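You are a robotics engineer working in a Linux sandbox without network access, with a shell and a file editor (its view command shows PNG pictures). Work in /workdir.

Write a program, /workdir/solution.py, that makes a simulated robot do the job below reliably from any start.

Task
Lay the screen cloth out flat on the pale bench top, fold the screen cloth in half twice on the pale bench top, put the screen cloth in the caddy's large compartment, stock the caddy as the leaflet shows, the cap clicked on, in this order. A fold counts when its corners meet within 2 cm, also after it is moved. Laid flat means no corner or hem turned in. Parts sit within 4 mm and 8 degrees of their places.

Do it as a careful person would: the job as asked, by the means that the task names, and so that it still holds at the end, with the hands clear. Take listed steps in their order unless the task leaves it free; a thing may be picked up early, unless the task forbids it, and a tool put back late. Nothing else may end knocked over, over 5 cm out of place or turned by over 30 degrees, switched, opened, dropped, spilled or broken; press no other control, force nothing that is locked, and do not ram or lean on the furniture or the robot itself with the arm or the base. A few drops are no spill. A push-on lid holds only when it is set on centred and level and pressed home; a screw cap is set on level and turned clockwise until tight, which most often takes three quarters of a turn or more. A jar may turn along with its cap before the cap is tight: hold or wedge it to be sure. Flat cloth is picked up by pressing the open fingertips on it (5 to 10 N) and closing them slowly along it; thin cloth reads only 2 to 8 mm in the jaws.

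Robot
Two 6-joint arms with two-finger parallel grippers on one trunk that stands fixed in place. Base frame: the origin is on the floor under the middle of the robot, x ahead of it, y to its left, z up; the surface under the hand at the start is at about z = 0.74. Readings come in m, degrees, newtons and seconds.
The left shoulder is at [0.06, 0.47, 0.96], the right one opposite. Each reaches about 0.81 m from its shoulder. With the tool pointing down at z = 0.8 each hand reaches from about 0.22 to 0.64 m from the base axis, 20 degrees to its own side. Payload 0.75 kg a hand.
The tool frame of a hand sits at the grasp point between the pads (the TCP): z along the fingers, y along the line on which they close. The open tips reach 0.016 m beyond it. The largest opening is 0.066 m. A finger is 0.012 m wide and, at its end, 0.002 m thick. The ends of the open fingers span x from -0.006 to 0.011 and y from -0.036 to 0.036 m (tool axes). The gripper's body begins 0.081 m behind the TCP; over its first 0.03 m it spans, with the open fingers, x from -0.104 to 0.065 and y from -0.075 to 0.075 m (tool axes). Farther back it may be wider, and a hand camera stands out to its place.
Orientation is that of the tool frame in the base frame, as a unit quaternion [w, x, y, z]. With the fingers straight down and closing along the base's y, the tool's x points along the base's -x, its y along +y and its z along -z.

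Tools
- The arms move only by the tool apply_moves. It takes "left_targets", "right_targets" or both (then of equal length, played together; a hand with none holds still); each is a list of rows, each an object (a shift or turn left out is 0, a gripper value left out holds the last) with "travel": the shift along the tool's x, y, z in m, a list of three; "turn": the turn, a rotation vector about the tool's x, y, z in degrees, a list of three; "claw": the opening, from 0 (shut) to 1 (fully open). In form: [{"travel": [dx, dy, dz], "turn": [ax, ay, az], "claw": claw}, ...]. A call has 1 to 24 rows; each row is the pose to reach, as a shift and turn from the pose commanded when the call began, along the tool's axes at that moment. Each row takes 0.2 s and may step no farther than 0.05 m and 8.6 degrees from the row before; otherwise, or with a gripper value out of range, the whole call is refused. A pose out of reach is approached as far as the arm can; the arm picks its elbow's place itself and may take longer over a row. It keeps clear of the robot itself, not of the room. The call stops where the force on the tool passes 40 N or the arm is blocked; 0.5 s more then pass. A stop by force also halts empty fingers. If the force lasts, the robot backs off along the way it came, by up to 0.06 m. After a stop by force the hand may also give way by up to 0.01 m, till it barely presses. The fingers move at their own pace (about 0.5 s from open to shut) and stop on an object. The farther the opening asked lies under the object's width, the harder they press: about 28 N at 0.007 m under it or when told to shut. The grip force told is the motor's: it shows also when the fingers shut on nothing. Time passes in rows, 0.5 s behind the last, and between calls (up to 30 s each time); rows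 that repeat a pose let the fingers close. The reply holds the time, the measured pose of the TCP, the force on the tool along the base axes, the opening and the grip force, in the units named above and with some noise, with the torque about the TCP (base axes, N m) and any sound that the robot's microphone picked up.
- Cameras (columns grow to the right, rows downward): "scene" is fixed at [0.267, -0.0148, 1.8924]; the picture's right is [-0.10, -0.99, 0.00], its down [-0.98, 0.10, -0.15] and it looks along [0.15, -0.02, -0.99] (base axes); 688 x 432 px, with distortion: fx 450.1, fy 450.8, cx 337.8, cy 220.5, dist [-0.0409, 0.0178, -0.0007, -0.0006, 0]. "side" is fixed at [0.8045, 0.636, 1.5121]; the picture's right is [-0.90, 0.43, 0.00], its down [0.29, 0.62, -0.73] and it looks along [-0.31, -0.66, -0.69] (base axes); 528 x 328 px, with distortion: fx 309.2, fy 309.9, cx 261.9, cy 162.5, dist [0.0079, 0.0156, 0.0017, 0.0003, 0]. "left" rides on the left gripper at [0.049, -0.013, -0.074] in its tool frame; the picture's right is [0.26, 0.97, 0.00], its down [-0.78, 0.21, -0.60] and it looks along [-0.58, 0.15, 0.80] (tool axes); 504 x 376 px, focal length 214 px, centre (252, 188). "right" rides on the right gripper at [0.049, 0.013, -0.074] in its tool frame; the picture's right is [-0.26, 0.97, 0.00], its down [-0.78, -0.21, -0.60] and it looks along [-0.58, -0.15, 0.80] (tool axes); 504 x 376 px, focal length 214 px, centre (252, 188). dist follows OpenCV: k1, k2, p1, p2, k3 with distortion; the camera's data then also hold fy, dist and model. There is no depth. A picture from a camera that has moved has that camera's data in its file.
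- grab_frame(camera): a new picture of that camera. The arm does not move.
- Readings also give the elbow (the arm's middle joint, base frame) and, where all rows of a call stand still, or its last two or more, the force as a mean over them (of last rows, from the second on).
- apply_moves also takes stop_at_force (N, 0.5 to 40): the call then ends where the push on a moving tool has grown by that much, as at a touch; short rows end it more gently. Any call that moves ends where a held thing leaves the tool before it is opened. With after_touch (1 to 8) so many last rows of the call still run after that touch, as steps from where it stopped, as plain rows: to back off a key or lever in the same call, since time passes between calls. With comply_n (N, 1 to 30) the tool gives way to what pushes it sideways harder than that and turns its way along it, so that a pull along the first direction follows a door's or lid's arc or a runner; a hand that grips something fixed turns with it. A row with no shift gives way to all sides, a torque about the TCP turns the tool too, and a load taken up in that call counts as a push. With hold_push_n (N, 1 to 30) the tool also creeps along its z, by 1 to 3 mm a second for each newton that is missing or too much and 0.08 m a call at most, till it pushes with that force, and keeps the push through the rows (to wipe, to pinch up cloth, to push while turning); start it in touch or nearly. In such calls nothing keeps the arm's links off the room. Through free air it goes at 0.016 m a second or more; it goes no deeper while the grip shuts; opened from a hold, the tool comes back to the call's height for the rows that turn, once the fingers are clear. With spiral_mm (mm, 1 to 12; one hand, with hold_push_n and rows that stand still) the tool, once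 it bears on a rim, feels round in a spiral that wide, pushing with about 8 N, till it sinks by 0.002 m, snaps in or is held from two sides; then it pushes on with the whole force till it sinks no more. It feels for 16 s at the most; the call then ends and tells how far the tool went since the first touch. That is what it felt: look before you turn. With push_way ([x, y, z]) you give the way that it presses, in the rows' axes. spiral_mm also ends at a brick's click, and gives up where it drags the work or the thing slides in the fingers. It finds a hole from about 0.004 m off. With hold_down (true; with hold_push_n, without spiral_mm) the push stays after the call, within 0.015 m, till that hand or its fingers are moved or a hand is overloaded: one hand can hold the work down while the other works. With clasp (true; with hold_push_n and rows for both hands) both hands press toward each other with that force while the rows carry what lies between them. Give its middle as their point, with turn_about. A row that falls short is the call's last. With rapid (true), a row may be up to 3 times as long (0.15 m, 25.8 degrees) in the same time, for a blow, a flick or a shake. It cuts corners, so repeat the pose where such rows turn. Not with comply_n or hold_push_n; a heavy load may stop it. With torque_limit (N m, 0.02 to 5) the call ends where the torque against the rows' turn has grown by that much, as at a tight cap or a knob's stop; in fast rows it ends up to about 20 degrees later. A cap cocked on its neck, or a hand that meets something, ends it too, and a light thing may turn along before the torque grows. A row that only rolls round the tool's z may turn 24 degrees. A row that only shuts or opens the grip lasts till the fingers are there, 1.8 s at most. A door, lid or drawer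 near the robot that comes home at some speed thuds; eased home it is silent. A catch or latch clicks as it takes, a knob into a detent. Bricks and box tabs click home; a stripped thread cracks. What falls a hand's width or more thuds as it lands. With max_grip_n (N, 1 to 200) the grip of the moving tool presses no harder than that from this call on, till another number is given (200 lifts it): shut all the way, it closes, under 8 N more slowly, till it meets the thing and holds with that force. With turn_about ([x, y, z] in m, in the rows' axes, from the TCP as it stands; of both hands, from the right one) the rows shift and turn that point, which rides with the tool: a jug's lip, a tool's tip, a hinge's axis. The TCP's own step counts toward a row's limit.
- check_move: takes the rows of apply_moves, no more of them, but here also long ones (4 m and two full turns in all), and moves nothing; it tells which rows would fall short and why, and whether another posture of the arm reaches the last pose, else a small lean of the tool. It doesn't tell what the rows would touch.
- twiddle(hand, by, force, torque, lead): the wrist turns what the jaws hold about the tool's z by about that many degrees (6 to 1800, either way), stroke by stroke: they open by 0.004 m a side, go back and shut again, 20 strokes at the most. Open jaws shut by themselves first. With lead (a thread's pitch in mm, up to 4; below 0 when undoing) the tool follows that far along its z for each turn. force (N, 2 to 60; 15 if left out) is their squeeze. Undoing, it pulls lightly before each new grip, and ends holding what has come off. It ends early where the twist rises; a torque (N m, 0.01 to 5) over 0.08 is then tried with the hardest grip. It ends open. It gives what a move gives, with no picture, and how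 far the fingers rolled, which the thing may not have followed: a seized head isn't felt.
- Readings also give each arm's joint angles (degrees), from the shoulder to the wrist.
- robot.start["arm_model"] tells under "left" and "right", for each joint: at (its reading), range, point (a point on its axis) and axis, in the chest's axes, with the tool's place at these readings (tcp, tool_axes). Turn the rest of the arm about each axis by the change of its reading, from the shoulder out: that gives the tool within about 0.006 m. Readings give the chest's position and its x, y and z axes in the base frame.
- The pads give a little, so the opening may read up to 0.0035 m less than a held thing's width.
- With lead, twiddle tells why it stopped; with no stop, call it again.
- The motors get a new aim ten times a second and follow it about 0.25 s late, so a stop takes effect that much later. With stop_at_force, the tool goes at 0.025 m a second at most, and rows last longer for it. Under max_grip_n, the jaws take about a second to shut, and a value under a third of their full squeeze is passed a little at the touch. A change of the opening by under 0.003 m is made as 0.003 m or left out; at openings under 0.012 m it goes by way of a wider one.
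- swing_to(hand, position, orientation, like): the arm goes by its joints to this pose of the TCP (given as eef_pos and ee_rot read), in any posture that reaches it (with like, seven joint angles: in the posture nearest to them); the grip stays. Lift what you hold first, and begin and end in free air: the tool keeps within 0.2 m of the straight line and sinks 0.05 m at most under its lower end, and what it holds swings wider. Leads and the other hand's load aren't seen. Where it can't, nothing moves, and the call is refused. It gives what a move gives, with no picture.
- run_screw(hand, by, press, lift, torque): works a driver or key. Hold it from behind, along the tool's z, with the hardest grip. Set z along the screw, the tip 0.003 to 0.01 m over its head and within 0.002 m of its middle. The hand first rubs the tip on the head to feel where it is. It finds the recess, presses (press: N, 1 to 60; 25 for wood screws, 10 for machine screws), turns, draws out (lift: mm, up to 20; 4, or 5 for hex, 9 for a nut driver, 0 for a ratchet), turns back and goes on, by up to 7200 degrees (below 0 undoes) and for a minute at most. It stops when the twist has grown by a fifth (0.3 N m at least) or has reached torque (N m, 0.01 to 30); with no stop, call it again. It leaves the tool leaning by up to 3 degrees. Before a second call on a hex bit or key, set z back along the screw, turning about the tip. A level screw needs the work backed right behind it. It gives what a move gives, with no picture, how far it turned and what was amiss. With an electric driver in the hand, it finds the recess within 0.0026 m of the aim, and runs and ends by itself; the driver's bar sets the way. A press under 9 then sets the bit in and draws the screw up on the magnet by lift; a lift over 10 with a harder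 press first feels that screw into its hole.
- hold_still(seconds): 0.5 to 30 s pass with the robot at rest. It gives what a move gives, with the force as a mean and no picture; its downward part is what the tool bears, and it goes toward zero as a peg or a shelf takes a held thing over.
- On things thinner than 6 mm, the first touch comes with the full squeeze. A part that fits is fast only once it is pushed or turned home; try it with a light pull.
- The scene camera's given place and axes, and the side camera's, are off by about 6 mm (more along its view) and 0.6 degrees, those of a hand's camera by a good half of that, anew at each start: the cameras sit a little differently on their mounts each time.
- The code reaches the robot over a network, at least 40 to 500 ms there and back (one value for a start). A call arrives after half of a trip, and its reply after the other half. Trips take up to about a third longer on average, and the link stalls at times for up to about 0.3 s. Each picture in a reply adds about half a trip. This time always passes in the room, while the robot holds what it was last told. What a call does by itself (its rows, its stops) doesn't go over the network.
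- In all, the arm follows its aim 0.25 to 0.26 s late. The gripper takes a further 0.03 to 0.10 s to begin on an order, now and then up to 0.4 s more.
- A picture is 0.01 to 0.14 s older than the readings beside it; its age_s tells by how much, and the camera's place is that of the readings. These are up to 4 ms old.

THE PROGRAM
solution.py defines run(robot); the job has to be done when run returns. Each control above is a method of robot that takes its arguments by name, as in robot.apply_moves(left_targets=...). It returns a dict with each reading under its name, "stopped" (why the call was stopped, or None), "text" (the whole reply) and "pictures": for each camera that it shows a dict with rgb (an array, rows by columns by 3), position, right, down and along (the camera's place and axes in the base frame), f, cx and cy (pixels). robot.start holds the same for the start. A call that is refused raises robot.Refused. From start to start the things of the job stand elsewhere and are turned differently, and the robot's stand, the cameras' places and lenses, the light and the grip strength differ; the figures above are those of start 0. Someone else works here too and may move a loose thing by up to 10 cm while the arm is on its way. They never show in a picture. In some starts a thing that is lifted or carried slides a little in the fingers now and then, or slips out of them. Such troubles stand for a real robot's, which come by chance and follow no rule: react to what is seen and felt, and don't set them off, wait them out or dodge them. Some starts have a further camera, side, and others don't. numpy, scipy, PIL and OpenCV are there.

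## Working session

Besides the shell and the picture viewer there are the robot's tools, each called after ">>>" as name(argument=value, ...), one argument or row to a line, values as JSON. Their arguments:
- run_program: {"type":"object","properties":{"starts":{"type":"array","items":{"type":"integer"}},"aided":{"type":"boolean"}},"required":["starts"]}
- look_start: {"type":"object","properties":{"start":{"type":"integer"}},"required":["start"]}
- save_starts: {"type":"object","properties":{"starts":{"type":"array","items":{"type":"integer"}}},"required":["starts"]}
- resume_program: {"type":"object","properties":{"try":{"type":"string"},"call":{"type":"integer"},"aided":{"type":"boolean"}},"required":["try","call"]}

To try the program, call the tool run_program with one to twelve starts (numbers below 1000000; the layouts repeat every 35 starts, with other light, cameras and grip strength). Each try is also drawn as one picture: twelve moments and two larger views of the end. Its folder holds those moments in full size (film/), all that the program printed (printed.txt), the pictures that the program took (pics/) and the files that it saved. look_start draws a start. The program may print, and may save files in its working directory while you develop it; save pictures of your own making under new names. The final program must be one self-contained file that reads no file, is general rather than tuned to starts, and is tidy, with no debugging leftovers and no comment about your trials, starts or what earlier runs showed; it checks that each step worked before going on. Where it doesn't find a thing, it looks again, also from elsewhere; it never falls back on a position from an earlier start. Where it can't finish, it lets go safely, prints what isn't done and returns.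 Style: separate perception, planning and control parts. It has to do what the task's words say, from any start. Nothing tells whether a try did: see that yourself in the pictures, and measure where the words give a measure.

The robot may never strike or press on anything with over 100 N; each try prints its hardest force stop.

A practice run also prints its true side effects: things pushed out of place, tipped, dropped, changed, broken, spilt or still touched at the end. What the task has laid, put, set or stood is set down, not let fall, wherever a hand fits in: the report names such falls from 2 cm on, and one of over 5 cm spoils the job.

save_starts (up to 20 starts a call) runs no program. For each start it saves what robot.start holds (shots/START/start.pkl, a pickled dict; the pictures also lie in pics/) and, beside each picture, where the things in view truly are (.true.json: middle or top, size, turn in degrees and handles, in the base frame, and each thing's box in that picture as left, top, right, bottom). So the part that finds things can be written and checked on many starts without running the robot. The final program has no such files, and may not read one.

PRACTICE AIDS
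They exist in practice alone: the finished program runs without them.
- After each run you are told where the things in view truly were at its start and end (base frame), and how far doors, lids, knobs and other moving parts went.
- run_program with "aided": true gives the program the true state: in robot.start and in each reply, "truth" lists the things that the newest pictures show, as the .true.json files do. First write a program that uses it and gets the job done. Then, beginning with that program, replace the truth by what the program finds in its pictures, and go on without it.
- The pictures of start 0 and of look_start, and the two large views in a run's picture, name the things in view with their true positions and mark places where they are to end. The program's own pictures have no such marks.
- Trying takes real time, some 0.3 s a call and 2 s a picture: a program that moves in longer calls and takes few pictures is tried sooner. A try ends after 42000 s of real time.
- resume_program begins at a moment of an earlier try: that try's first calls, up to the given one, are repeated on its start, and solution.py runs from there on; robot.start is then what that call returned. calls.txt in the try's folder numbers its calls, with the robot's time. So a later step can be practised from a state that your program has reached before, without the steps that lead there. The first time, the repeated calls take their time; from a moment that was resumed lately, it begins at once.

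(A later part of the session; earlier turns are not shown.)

```bash
cd /workdir/runs; cut -c1-330 032_start13/log.txt
```

```text
[44 t98] CHECKPOINT ready real 104
[46 t101] take screen cleaner Transfer(side='left', lean=12, take_yaw=315, goal=Sighting(part=Part(name='screen cleaner', bands=((0, 17.5, 22, 18, None), (22, 17.5, 77, 17.5, 'blue'), (77, 18, 88, 16.5, 'white'), (88, 11, 103, 11, 'white'), (103, 7, 118, 6, 'white')), telltales=(1, 3), grip_height=0.064, grip_width=0.036, lying_
[51 t109] gripped 0.0343 TRUE([316.0, 169.0] foot 744.0 tilt 0)
[53 t110] inspect shift [-0.9, 2.0, -10.4] tilt 4.4 score 0.35 foot [314.0, 172.3, 791.6] w 0.0343 TRUE([317.0, 167.0] foot 781.0 tilt 0)
[55 t116] inspect shift [1.2, 0.6, 19.5] tilt 10.8 score 0.57 foot [301.6, -90.4, 761.8] w 0.0343 TRUE([303.0, -98.0] foot 769.0 tilt 4)
[59 t121] down [-0.1, -1.9, -0.4] [ 0.6 -1.8  1.2] TRUE([295.0, -87.0] foot 744.0 tilt 7)
[62 t124] set [300.0, -90.0, 740.0] TRUE([299.0, -93.0] foot 740.0 tilt 0)
[65 t132] take screen cleaner Transfer(side='right', lean=0, take_yaw=60, goal=Sighting(part=Part(name='screen cleaner', bands=((0, 17.5, 22, 18, None), (22, 17.5, 77, 17.5, 'blue'), (77, 18, 88, 16.5, 'white'), (88, 11, 103, 11, 'white'), (103, 7, 118, 6, 'white')), telltales=(1, 3), grip_height=0.064, grip_width=0.036, lying_t
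[70 t140] gripped 0.0343 TRUE([299.0, -94.0] foot 740.0 tilt 0)
[72 t141] inspect shift [-7.1, -10.1, 45.9] tilt 10.0 score 0.38 foot [308.7, -88.5, 735.4] w 0.0343 TRUE([299.0, -92.0] foot 782.0 tilt 0)
[74 t147] inspect shift [5.8, 8.7, -46.2] tilt 8.3 score 0.30 foot [590.4, -439.1, 827.3] w 0.0343 TRUE([580.0, -443.0] foot 823.0 tilt 10)
[74 t147] socket [-1.9, -1.8] shine 0.40 share 0.8 [603.0, -404.6]
[78 t154] above [-0.5, 0.6, -0.2] TRUE([601.0, -408.0] foot 780.0 tilt 2)
[79 t156] sunk [-0.2, 0.7, 2.0] [ 0.8 -0.3  1. ] TRUE([601.0, -408.0] foot 770.0 tilt 2)
[80 t158] seated [0.5, 0.1, 1.4] [-1.7 -0.6  2.2] TRUE([601.0, -409.0] foot 744.0 tilt 2)
[83 t162] CHECKPOINT aner real 177
[86 t173] take pump cap Transfer(side='left', lean=12, take_yaw=330, goal=Sighting(part=Part(name='pump cap', bands=((0, 12.5, 31, 13.2, 'blue'),), telltales=(0,), grip_height=0.022, grip_width=0.027, lying_tilt=90.0, least_lean=0.0), foot=array([ 0.3 , -0.09,  0.74]), axis=array([0., 0., 1.]), score=0.0), put_yaw=300, cost=0.21
[91 t181] gripped 0.0259 TRUE([551.0, 151.0] foot 740.0 tilt 0)
[93 t183] inspect shift [0.6, 0.0, 2.1] tilt 0.2 score 0.85 foot [545.9, 156.7, 784.2] w 0.0259 TRUE([551.0, 151.0] foot 786.0 tilt 0)
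[95 t188] inspect shift [0.2, -0.1, 2.3] tilt 0.2 score 0.79 foot [299.8, -87.9, 782.5] w 0.0259 TRUE([302.0, -90.0] foot 784.0 tilt 0)
[100 t194] down [-0.9, -1.0, -0.4] [0.3 1.  2.1] TRUE([302.0, -93.0] foot 740.0 tilt 0)
[103 t198] set [300.0, -90.0, 740.0] TRUE([302.0, -93.0] foot 740.0 tilt 0)
[106 t205] take pump cap Transfer(side='right', lean=0, take_yaw=60, goal=Sighting(part=Part(name='pump cap', bands=((0, 12.5, 31, 13.2, 'blue'),), telltales=(0,), grip_height=0.022, grip_width=0.027, lying_tilt=90.0, least_lean=0.0), foot=array([ 0.603 , -0.4046,  0.833 ]), axis=array([0., 0., 1.]), score=0.0), put_yaw=0, cost=
[110 t212] gripped 0.0259 TRUE([303.0, -94.0] foot 740.0 tilt 0)
[112 t214] inspect shift [-2.7, 0.7, 2.2] tilt 1.6 score 0.62 foot [302.9, -86.9, 781.2] w 0.0259 TRUE([303.0, -94.0] foot 784.0 tilt 0)
[116 t223] inspect shift [4.1, -1.3, -1.1] tilt 5.8 score 0.77 foot [598.5, -405.9, 874.7] w 0.0259 TRUE([600.0, -411.0] foot 874.0 tilt 2)
[116 t223] bottle [603.1, -403.1, 744.0] 0.8626666614191364 TRUE([603.0, -408.0] foot 744.0 tilt 0)
[121 t228] above [0.7, 1.1, 1.0] TRUE([603.0, -407.0] foot 851.0 tilt 4)
[122 t230] sunk [-0.7, 0.6, -0.5] [1.5 0.7 2.1] TRUE([602.0, -407.0] foot 838.0 tilt 4)
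[123 t230] NOTE apply_moves heard: snap STOPPED None {'heard': 'snap'}
[123 t232] pressed [5.5, -0.8, 87.7] [-0.15 -0.31 16.16] TRUE([607.0, -409.0] foot 836.0 tilt 2)
[127 t237] CHECKPOINT cap real 261
[130 t243] take dusting brush Transfer(side='right', lean=38, take_yaw=75, goal=Sighting(part=Part(name='dusting brush', bands=((0, 7.5, 12, 7.5, None), (12, 7, 64, 7, 'orange'), (64, 8, 79, 8, None), (79, 7, 103, 11, 'dark'), (103, 11, 112, 7.5, 'dark')), telltales=(1, 4), grip_height=0.058, grip_width=0.016, lying_tilt=88, lea
[133 t249] gripped 0.0146 TRUE([326.0, 107.0] foot 744.0 tilt 1)
[135 t251] inspect shift [4.3, 1.9, -3.1] tilt 13.2 score 0.57 foot [318.4, 109.9, 783.4] w 0.0146 TRUE([324.0, 107.0] foot 784.0 tilt 1)
[138 t260] inspect shift [-5.5, -1.3, 5.8] tilt 6.1 score 0.37 foot [626.6, -470.5, 781.0] w 0.0146 TRUE([629.0, -468.0] foot 780.0 tilt 14)
[138 t260] socket [0.3, -1.8] shine 0.39 share 0.7777777777777778 [604.2, -453.6]
[141 t265] above [-0.4, 0.2, -0.1] TRUE([607.0, -445.0] foot 779.0 tilt 20)
[142 t267] sunk [1.2, 1.0, 2.9] [-0.9 -0.4  4.1] TRUE([609.0, -444.0] foot 770.0 tilt 21)
[143 t269] seated [5.4, 7.8, 17.5] [-3.7  0.7 22.2] TRUE([612.0, -437.0] foot 768.0 tilt 29)
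[146 t273] CHECKPOINT rush real 303
[149 t282] take swab tube Transfer(side='left', lean=12, take_yaw=330, goal=Sighting(part=Part(name='swab tube', bands=((0, 12.5, 33, 12, 'white'), (33, 13, 71, 12.5, 'green'), (71, 13, 78, 13, None), (78, 13.3, 90, 13, 'green')), telltales=(3,), grip_height=0.07, grip_width=0.027, lying_tilt=90.0, least_lean=0.0), foot=array([ 
[154 t290] gripped 0.0247 TRUE([415.0, 219.0] foot 740.0 tilt 0)
[156 t292] inspect shift [0.2, -0.2, 1.5] tilt 1.6 score 0.84 foot [411.6, 221.5, 783.3] w 0.0247 TRUE([416.0, 218.0] foot 785.0 tilt 0)
[158 t296] inspect shift [-0.1, 0.1, 1.0] tilt 0.5 score 0.74 foot [299.2, -88.2, 780.8] w 0.0247 TRUE([301.0, -90.0] foot 782.0 tilt 1)
[163 t303] down [-0.0, 1.0, -0.0] [-2.9  6.5  3.7] TRUE([302.0, -90.0] foot 740.0 tilt 2)
[166 t306] set [300.0, -90.0, 740.0] TRUE([302.0, -91.0] foot 740.0 tilt 0)
[169 t314] take swab tube Transfer(side='right', lean=0, take_yaw=60, goal=Sighting(part=Part(name='swab tube', bands=((0, 12.5, 33, 12, 'white'), (33, 13, 71, 12.5, 'green'), (71, 13, 78, 13, None), (78, 13.3, 90, 13, 'green')), telltales=(3,), grip_height=0.07, grip_width=0.027, lying_tilt=90.0, least_lean=0.0), foot=array([ 0
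[174 t322] gripped 0.0247 TRUE([303.0, -92.0] foot 740.0 tilt 0)
[176 t323] inspect shift [0.9, -0.5, 3.0] tilt 1.0 score 0.81 foot [301.1, -87.3, 780.5] w 0.0247 TRUE([302.0, -91.0] foot 782.0 tilt 0)
[179 t331] inspect shift [0.1, 0.2, -0.1] tilt 0.1 score 0.84 foot [624.9, -520.1, 783.0] w 0.0247 TRUE([624.0, -525.0] foot 783.0 tilt 1)
[179 t331] socket [-0.9, 1.6] shine 0.50 share 1.0 [604.1, -494.7]
[183 t337] above [-0.7, 0.5, 0.2] TRUE([602.0, -499.0] foot 781.0 tilt 1)
[184 t339] sunk [0.6, -0.0, 0.4] [ 0.1 -0.2  2.3] TRUE([604.0, -499.0] foot 770.0 tilt 1)
[185 t341] seated [1.0, -0.5, 0.7] [-0.2 -1.2  3. ] TRUE([604.0, -500.0] foot 744.0 tilt 1)
[188 t345] CHECKPOINT tube real 376
[191 t352] take air bulb Transfer(side='right', lean=30, take_yaw=45, goal=Sighting(part=Part(name='air bulb', bands=((0, 15, 20, 14.5, 'red'), (20, 15, 33, 22.5, 'red'), (33, 22.5, 46, 25, 'red'), (46, 25, 62, 20.5, 'red'), (62, 20.5, 78, 7, 'red'), (78, 5, 122, 1.5, 'dark')), telltales=(3,), grip_height=0.051, grip_width=0.05,
[196 t360] gripped 0.0427 TRUE([552.0, -50.0] foot 740.0 tilt 0)
[198 t362] inspect shift [-3.4, -1.4, 3.7] tilt 0.6 score 0.86 foot [554.3, -42.0, 781.6] w 0.042 TRUE([552.0, -50.0] foot 783.0 tilt 0)
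[201 t370] inspect shift [-0.3, -0.7, -0.1] tilt 0.5 score 0.70 foot [624.4, -595.4, 781.4] w 0.042 TRUE([619.0, -602.0] foot 780.0 tilt 1)
[201 t370] socket [-0.6, -1.4] shine 0.44 share 1.0 [604.5, -552.6]
[205 t376] above [1.3, -0.0, 1.7] TRUE([599.0, -559.0] foot 773.0 tilt 0)
[206 t378] sunk [3.7, 0.6, 6.2] [-1.9  0.8  5.6] TRUE([602.0, -558.0] foot 764.0 tilt 3)
[208 t379] NOTE apply_moves stopped in row 10 (right hand): it sank and bears again, or is held from two sides; the commanded pose is now the measured one STOPPED stopped in row 10 (right hand): it sank and bears again, or is held from two sides; the commanded pose is now the measured one {}
[208 t395] spiral [1.6, -14.9, -2.9] TRUE([595.0, -579.0] foot 763.0 tilt 6)
[209 t396] seated [5.3, -1.0, 10.9] [ 1.7 -1.  -3.7] TRUE([600.0, -581.0] foot 775.0 tilt 6)
[213 t402] CHECKPOINT bulb real 445
[217 t408] ['TRUE([604.0, -409.0] foot 744.0 tilt 0)', 'TRUE([604.0, -409.0] foot 836.0 tilt 0)', 'TRUE([741.0, -540.0] foot 736.0 tilt 88)', 'TRUE([604.0, -500.0] foot 744.0 tilt 0)', 'TRUE([568.0, -639.0] foot 710.0 tilt 113)'] {'name': "caddy's large compartment", 'top': [0.464, -0.485, 0.744], 'size': [0.202, 0.2], 'yaw': -9
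```

View /workdir/runs/032_start13/film.png

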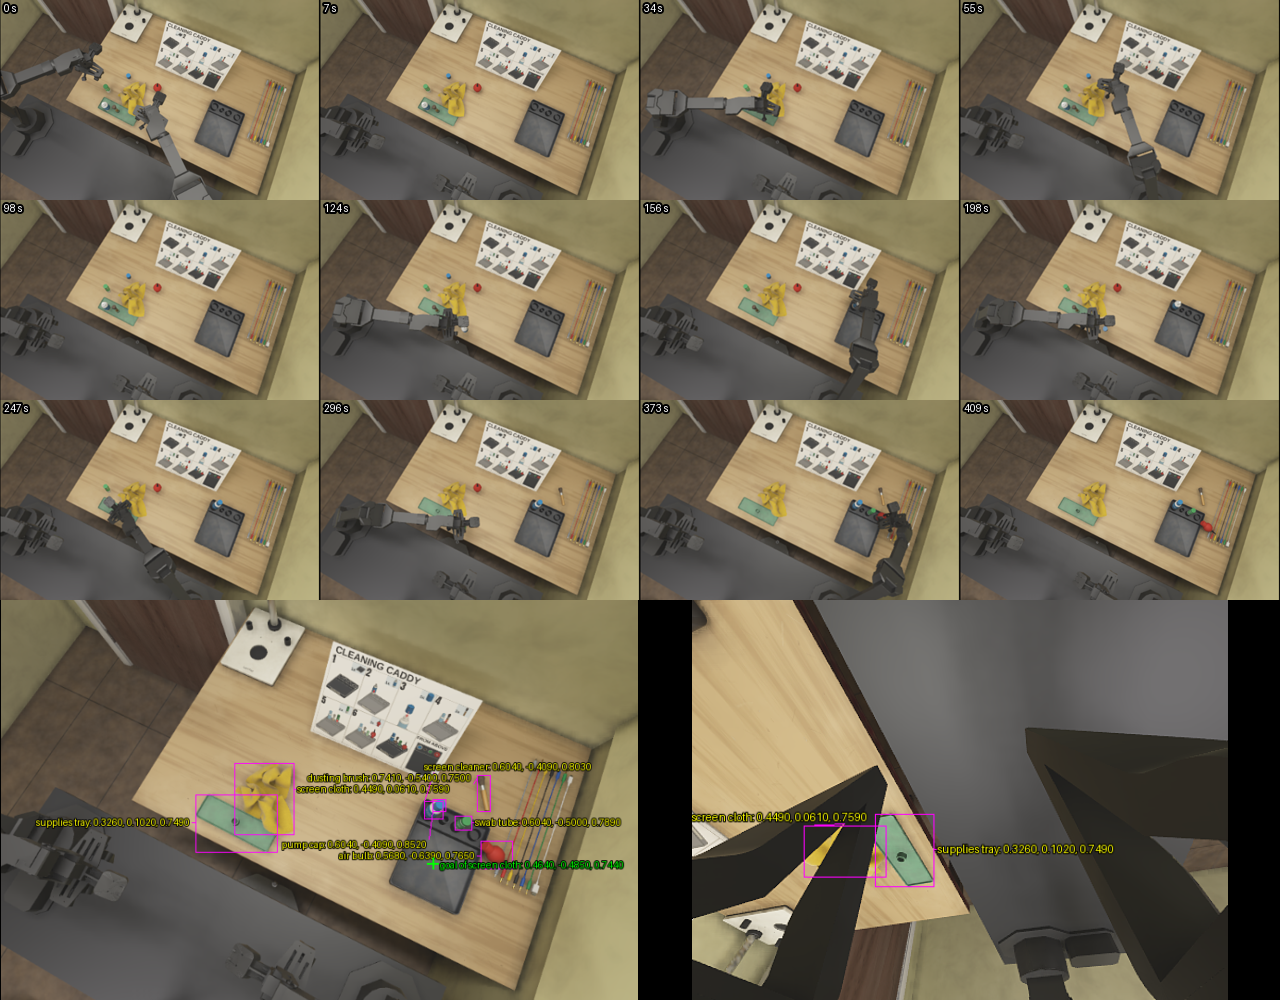

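```bash
cd /workdir/dev; cat show.py; ls ../runs/032_start13/*.jpg | head -40; python3 show.py 032_start13 's*held.jpg' 4 1600
```

```text
import sys,glob,os
from util import *
# usage: show.py run pattern cols scale
d=sys.argv[1]
if d=='last': d=sorted(glob.glob('/workdir/runs/*'))[-1]
else: d='/workdir/runs/'+d
fs=sorted(sum([glob.glob(d+'/'+p) for p in sys.argv[2].split(',')],[]))
cols=int(sys.argv[3]) if len(sys.argv)>3 else 4; w=int(sys.argv[4]) if len(sys.argv)>4 else 480
ims=[np.array(Image.open(f).convert('RGB')) for f in fs]
ims=[cv2.resize(i,None,fx=w/i.shape[1],fy=w/i.shape[1],interpolation=cv2.INTER_AREA if w<i.shape[1] else cv2.INTER_CUBIC) for i in ims]
sheet(ims,cols,'a',[os.path.basename(f)[:-4] for f in fs])
../runs/032_start13/s053_held.jpg
../runs/032_start13/s055_held.jpg
../runs/032_start13/s072_held.jpg
../runs/032_start13/s074_held.jpg
../runs/032_start13/s074_socket.jpg
../runs/032_start13/s093_held.jpg
../runs/032_start13/s095_held.jpg
../runs/032_start13/s112_held.jpg
../runs/032_start13/s116_bottle.jpg
../runs/032_start13/s116_held.jpg
../runs/032_start13/s135_held.jpg
../runs/032_start13/s138_held.jpg
../runs/032_start13/s138_socket.jpg
../runs/032_start13/s156_held.jpg
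../runs/032_start13/s158_held.jpg
../runs/032_start13/s176_held.jpg
../runs/032_start13/s179_held.jpg
../runs/032_start13/s179_socket.jpg
../runs/032_start13/s198_held.jpg
../runs/032_start13/s201_held.jpg
../runs/032_start13/s201_socket.jpg
```

```bash
cd /workdir; cat src/23_things_view.py
```

```text
# ======================================================================================
# Perception: rigid things, found by drawing them into the picture where they fit best
# ======================================================================================

PALETTE = {     # tints, as tints() gives them
    "wood": [(0, 0, 0), (0.01, 0.02, -0.3)],
    "cloth": [(0.02, 0.5, -0.05), (0.02, 0.3, -0.05), (0.04, 0.55, -0.5)],
    "tray": [(-0.35, -0.09, -0.1), (-0.28, -0.13, 0.05), (-0.3, -0.05, -0.7)],
    "grey": [(-0.15, -0.31, -0.4), (-0.17, -0.34, -1.0)],
    "white": [(-0.11, -0.24, 0.15), (-0.1, -0.2, -0.12)],
    "blue": [(-0.45, -0.42, -0.45), (-0.7, -0.52, -0.15), (-0.42, -0.45, 0.0), (-0.3, -0.39, 0.1)],
    "green": [(-0.6, 0.2, -0.12), (-0.45, 0.13, -0.05), (-0.55, 0.17, -0.6)],
    "red": [(0.88, -0.08, -1.0), (0.65, -0.08, -0.8)],
    "orange": [(0.12, 0.25, -0.5)],
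    "dark": [(0.02, -0.14, -0.42), (0.02, -0.12, -0.8), (0.0, -0.15, -1.4)]}
TINT_WEIGHTS = np.array([1.0, 1.0, 0.3], np.float32)
CIRCLE = np.array([direction(angle) for angle in range(0, 360, 15)])


def colour_match(view, colour):
    """From 1 where a pixel has this colour to -1 where it has another; 0 where the fingers are in the way."""
    if "distances" not in view.cache:
        tint = tints(view).astype(np.float32)
        view.cache["distances"] = {name: np.min([length((tint - np.float32(shade)) * TINT_WEIGHTS) for shade in shades], 0)
                                   for name, shades in PALETTE.items()}
    if colour not in view.cache:
        distances = view.cache["distances"]
        other = np.min([distance for name, distance in distances.items() if name != colour], 0)
        match = np.clip(2 * (other - distances[colour]) / (other + distances[colour] + 1e-6), -1, 1)
        view.cache[colour] = np.where(view.hidden, 0, match).astype(np.float32)
    return view.cache[colour]


def finger_mask(view, mount, opening):
    """The pixels that a hand's own fingers cover."""
    mask = np.zeros(view.rgb.shape[:2], np.uint8)
    for sign in (-1, 1):
        points = [[x, sign * y, 0.0148 - rise] for rise in (0, 0.03, 0.07)
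                  for x in (-0.0011 - 0.18 * rise, 0.0087 + 0.21 * rise) for y in (opening / 2, opening / 2 + 0.0021 + 0.41 * rise)]
        cv2.fillConvexPoly(mask, cv2.convexHull(view.project(np.array(points), mount).astype(np.int32)), 1)
    return grow(mask, 3)


def drawing(view, pieces, zoom):
    """Convex pieces (points, colour) as the camera would see them: their numbers from 1 on, and the top left pixel."""
    outlines = [view.project(points).clip(-60, max(view.rgb.shape) + 60) for points, _ in pieces]
    low, high = np.floor(np.vstack(outlines).min(0)) - 1, np.vstack(outlines).max(0) + 2
    labels = np.zeros(((high - low)[::-1] * zoom).astype(int), np.uint8)
    for i in np.argsort([-length(points.mean(0) - view.pose.place) for points, _ in pieces]):
        cv2.fillConvexPoly(labels, cv2.convexHull(((outlines[i] - low) * zoom * 16).astype(np.int32)), int(i) + 1, 8, 4)
    return labels, low


def agreement(view, pieces):
    """How many more pixels speak for the pieces than against them, and how many they cover."""
    size = np.ptp(view.project(np.vstack([points for points, _ in pieces])), axis=0).max()
    zoom = float(np.clip(200 / (size + 1), 0.4, 4).round(1))
    labels, low = drawing(view, pieces, zoom)
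    window = np.array([[1 / zoom, 0, low[0]], [0, 1 / zoom, low[1]]])
    total = covered = 0.0
    for i, (_, colour) in enumerate(pieces):
        if colour:
            match = cv2.warpAffine(colour_match(view, colour), window, labels.shape[::-1],
                                   flags=cv2.INTER_LINEAR | cv2.WARP_INVERSE_MAP)[labels == i + 1]
            total, covered = total + match.sum(), covered + np.count_nonzero(match)
    return total / zoom ** 2, covered / zoom ** 2


def climb(score, start, steps):
    """The values near start for which the score is highest."""
    start, steps = np.array(start, float), np.array(steps, float)
    for scale in (1.0, 0.4):
        simplex = scale * np.vstack([np.zeros(len(start)), np.eye(len(start))])
        start = start + steps * minimize(lambda x: -score(start + steps * x), simplex[0], method="Nelder-Mead",
                                         options={"initial_simplex": simplex, "xatol": 0.04, "fatol": np.inf}).x
    return start


@dataclass(frozen=True)
class Part:
    """A part that is round about its axis. Bands are (height, radius, height, radius) in mm, and a colour."""
    name: str
    bands: tuple
    telltales: tuple              # the bands whose colours give it away
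    grip_height: float
    grip_width: float
    lying_tilt: float = 90.0
    least_lean: float = 0.0       # the fingers must come at this angle to its axis, or more

    @property
    def height(self):
        return self.bands[-1][2] / 1000

    @property
    def profile(self):
        return np.array([band[:4] for band in self.bands]).reshape(-1, 2) / 1000


BOTTLE = Part("screen cleaner", ((0, 17.5, 22, 18, None), (22, 17.5, 77, 17.5, "blue"), (77, 18, 88, 16.5, "white"),
                                 (88, 11, 103, 11, "white"), (103, 7, 118, 6, "white")), (1, 3), 0.064, 0.036)
CAP = Part("pump cap", ((0, 12.5, 31, 13.2, "blue"),), (0,), 0.022, 0.027)
BRUSH = Part("dusting brush", ((0, 7.5, 12, 7.5, None), (12, 7, 64, 7, "orange"), (64, 8, 79, 8, None),
                               (79, 7, 103, 11, "dark"), (103, 11, 112, 7.5, "dark")), (1, 4), 0.058, 0.016, 88, 38)
TUBE = Part("swab tube", ((0, 12.5, 33, 12, "white"), (33, 13, 71, 12.5, "green"), (71, 13, 78, 13, None),
                          (78, 13.3, 90, 13, "green")), (3,), 0.07, 0.027)
BULB = Part("air bulb", ((0, 15, 20, 14.5, "red"), (20, 15, 33, 22.5, "red"), (33, 22.5, 46, 25, "red"),
                         (46, 25, 62, 20.5, "red"), (62, 20.5, 78, 7, "red"), (78, 5, 122, 1.5, "dark")), (3,), 0.051, 0.05, 78)
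PARTS = (BOTTLE, CAP, BRUSH, TUBE, BULB)


@dataclass
class Sighting:
    """Where a part is. The score tells which share of its picture bears that out, less the share against."""
    part: Part
    foot: np.ndarray
    axis: np.ndarray
    score: float = 0.0

    def at(self, height):
        return self.foot + np.multiply.outer(height, self.axis)

    @property
    def middle(self):
        return self.at(self.part.height / 2)

    @property
    def tilt(self):
        return float(np.degrees(np.arccos(np.clip(self.axis[2], -1, 1))))

    @property
    def standing(self):
        return self.tilt < 45

    def carried(self, start, goal):
        """Where the part gets to as the hand that holds it goes from one pose to another."""
        return Sighting(self.part, goal.point(start.local(self.foot)), goal.axes @ start.axes.T @ self.axis)

    def balls(self):
        heights = np.linspace(0, self.part.height, 9)
        radii = np.interp(heights, *self.part.profile.T)
        return np.c_[self.at(np.clip(heights, radii, np.maximum(self.part.height - radii, radii))), radii]

    def solids(self):
        if self.standing:
            return [Solid(self.foot[:2], self.at(high / 1000)[2], max(near, far) / 1000) for _, near, high, far, _ in self.part.bands]
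        radius = self.part.profile[:, 1].max()
        return [Solid(self.middle[:2], self.middle[2] + radius, radius, (self.part.height / 2, 0), heading(self.axis))]

    def pieces(self):
        across = unit(np.cross(self.axis, [0.31, 0.83, 0.47]))
        circle = CIRCLE @ np.array([across, np.cross(self.axis, across)])
        rings = [self.at(height) + radius * circle for height, radius in self.part.profile]
        return [(np.vstack(rings[2 * i:2 * i + 2]), band[4]) for i, band in enumerate(self.part.bands)]

    def scored(self, view):
        total, covered = agreement(view, self.pieces())
        self.score = total / max(covered, 30)
        return self


def resting(part, middle, floor, bearing=None):
    """A part with its middle over a place: standing, or lying with its top towards the bearing."""
    axis = UP if bearing is None else rot_z(bearing) @ rot_y(part.lying_tilt) @ UP
    lowest = (part.profile @ [axis[2], -length(axis[:2])]).min()
    return Sighting(part, at_height(middle[:2] - axis[:2] * part.height / 2, floor - lowest), axis)


def fit_resting(view, guess, floor):
    count = 2 if guess.standing else 3
    place = lambda x: resting(guess.part, x[:2], floor, *x[2:])
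    best = climb(lambda x: agreement(view, place(x).pieces())[0], [*guess.middle[:2], heading(guess.axis)][:count],
                 [0.004, 0.004, 10][:count])
    return place(best).scored(view)


def fit_held(view, guess, hand):
    """A part between the pads: it can only have slid, or turned about the line on which they close."""
    def moved(x):
        turn = turn_matrix(hand.axes[:, 1] * np.radians(x[3]))
        return Sighting(guess.part, hand.point(x[:3]) + turn @ (guess.foot - hand.place), turn @ guess.axis)

    steps = np.array([0.003, 0.001, 0.004, 3])
    covered = agreement(view, guess.pieces())[1]
    score = lambda x: agreement(view, moved(x).pieces())[0] / max(covered, 1) - 0.002 * np.log1p((x / steps) ** 2).sum()
    starts = [np.r_[-slide * guess.axis @ hand.axes, turn] for slide in (0, 0.007, 0.014) for turn in (0, -12, 12)]
    return moved(climb(score, max(starts, key=score), steps)).scored(view)


def guesses_at(view, part, floor_at):
    """Ways in which a part could stand or lie where one of its telltale colours shows."""
    for low, _, high, radius, colour in (part.bands[i] for i in part.telltales):
        least = 0.5 * (radius / 1000 * view.focal[0] / (view.pose.place[2] - BENCH_Z)) ** 2
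        _, _, stats, centres = cv2.connectedComponentsWithStats((colour_match(view, colour) > 0.2).astype(np.uint8))
        sized = (stats[1:, cv2.CC_STAT_AREA] > least) & (stats[1:, cv2.CC_STAT_AREA] < 400 * least)
        for pixel, bearing in itertools.product(centres[1:][sized], [None, *range(0, 360, 30)]):
            band = resting(part, np.zeros(2), BENCH_Z, bearing).at((low + high) / 2000)
            middle = (view.on_plane(pixel, band[2]) - band)[:2]
            if floor_at(middle):
                yield resting(part, middle, floor_at(middle), bearing)


def find_part(view, part, floor_at):
    """The best fit of a part, standing or lying, wherever floor_at gives a floor for it; None if there is none."""
    guesses = sorted(guesses_at(view, part, floor_at), key=lambda guess: -guess.scored(view).score)
    best = [guess for guess in guesses if guess.standing][:3] + [guess for guess in guesses if not guess.standing][:3]
    fits = [fit_resting(view, guess, floor_at(guess.middle)) for guess in best]
    merit = lambda fit: agreement(view, fit.pieces())[0] * fit.score * (1.0 if fit.standing else 0.75)
    return max([fit for fit in fits if fit.score > 0.1], key=merit, default=None)


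def hide(view, sighting, margin=2):
    """The same picture with a part's pixels taken out of account."""
    labels, low = drawing(view, sighting.pieces(), 1)
    covered = cv2.warpAffine(labels, np.c_[np.eye(2), low], view.rgb.shape[1::-1], flags=cv2.INTER_NEAREST) > 0
    return view.without(grow(covered, margin))


def find_parts(view, floor_at, parts, least):
    """Sightings by part. What one part explains is not used for the next, for the cap is as blue as the label."""
    found = {}
    for part in parts:
        sighting = find_part(view, part, floor_at)
        if sighting and sighting.score > least:
            found[part] = sighting
            view = hide(view, sighting)
    return found


def fit_box(view, box, colour):
    """A box on the bench, moved and turned to where its colour is."""
    moved = lambda x: replace(box, middle=x[:2], yaw=x[2])
    pieces = lambda x: [(moved(x).corners(), colour)]
    best = climb(lambda x: agreement(view, pieces(x))[0], [*box.middle, box.yaw], [0.008, 0.008, 3])
    total, covered = agreement(view, pieces(best))
    return moved(best), total / max(covered, 1)


def find_box(view, box, colour, floor_at):
    """The best fit of a box of known size anywhere on the bench; None if there is none."""
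    grid, fits = Grid(np.array([0.15, -0.8]), np.array([0.8, 0.6]), 0.004), []
    match = remap(colour_match(view, colour), grid.pixels(view, box.top)) * (floor_at(grid.xy) > 0)
    for patch in blobs(shrink(grow(match > 0.1, 3), 5), smallest=box.half[0] * box.half[1] / grid.cell ** 2)[:2]:
        middle, _, angle = cv2.minAreaRect(grid.xy[patch].astype(np.float32))
        fits += [fit_box(view, replace(box, middle=np.array(middle), yaw=wrap(angle, 90) + turn), colour) for turn in (0, 90)]
    box, score = max(fits, key=lambda fit: fit[1], default=(None, 0.0))
    return box if score > 0.15 else None


def find_bench_corner(view):
    """The near left corner of the bench top."""
    grid = Grid(np.array([0.05, -0.4]), np.array([0.7, 0.75]), 0.002)
    wood = remap(wood_mask(view), grid.pixels(view))
    edge = lambda shares: int(np.cumsum(shares - 0.3).argmax())
    front = edge(wood[:, grid.xy[0, :, 1] < 0.3].mean(1))
    left = grid.shape[1] - 1 - edge(wood[:front].mean(0)[::-1])
    return grid.xy[front, left]
```

```bash
cd /workdir/dev; python3 show.py 032_start13 's053*,s055*,s072*,s074_h*,s135*,s138_h*,s112*,s116_h*,s201_s*' 3 504
```

```text
(no output)
```

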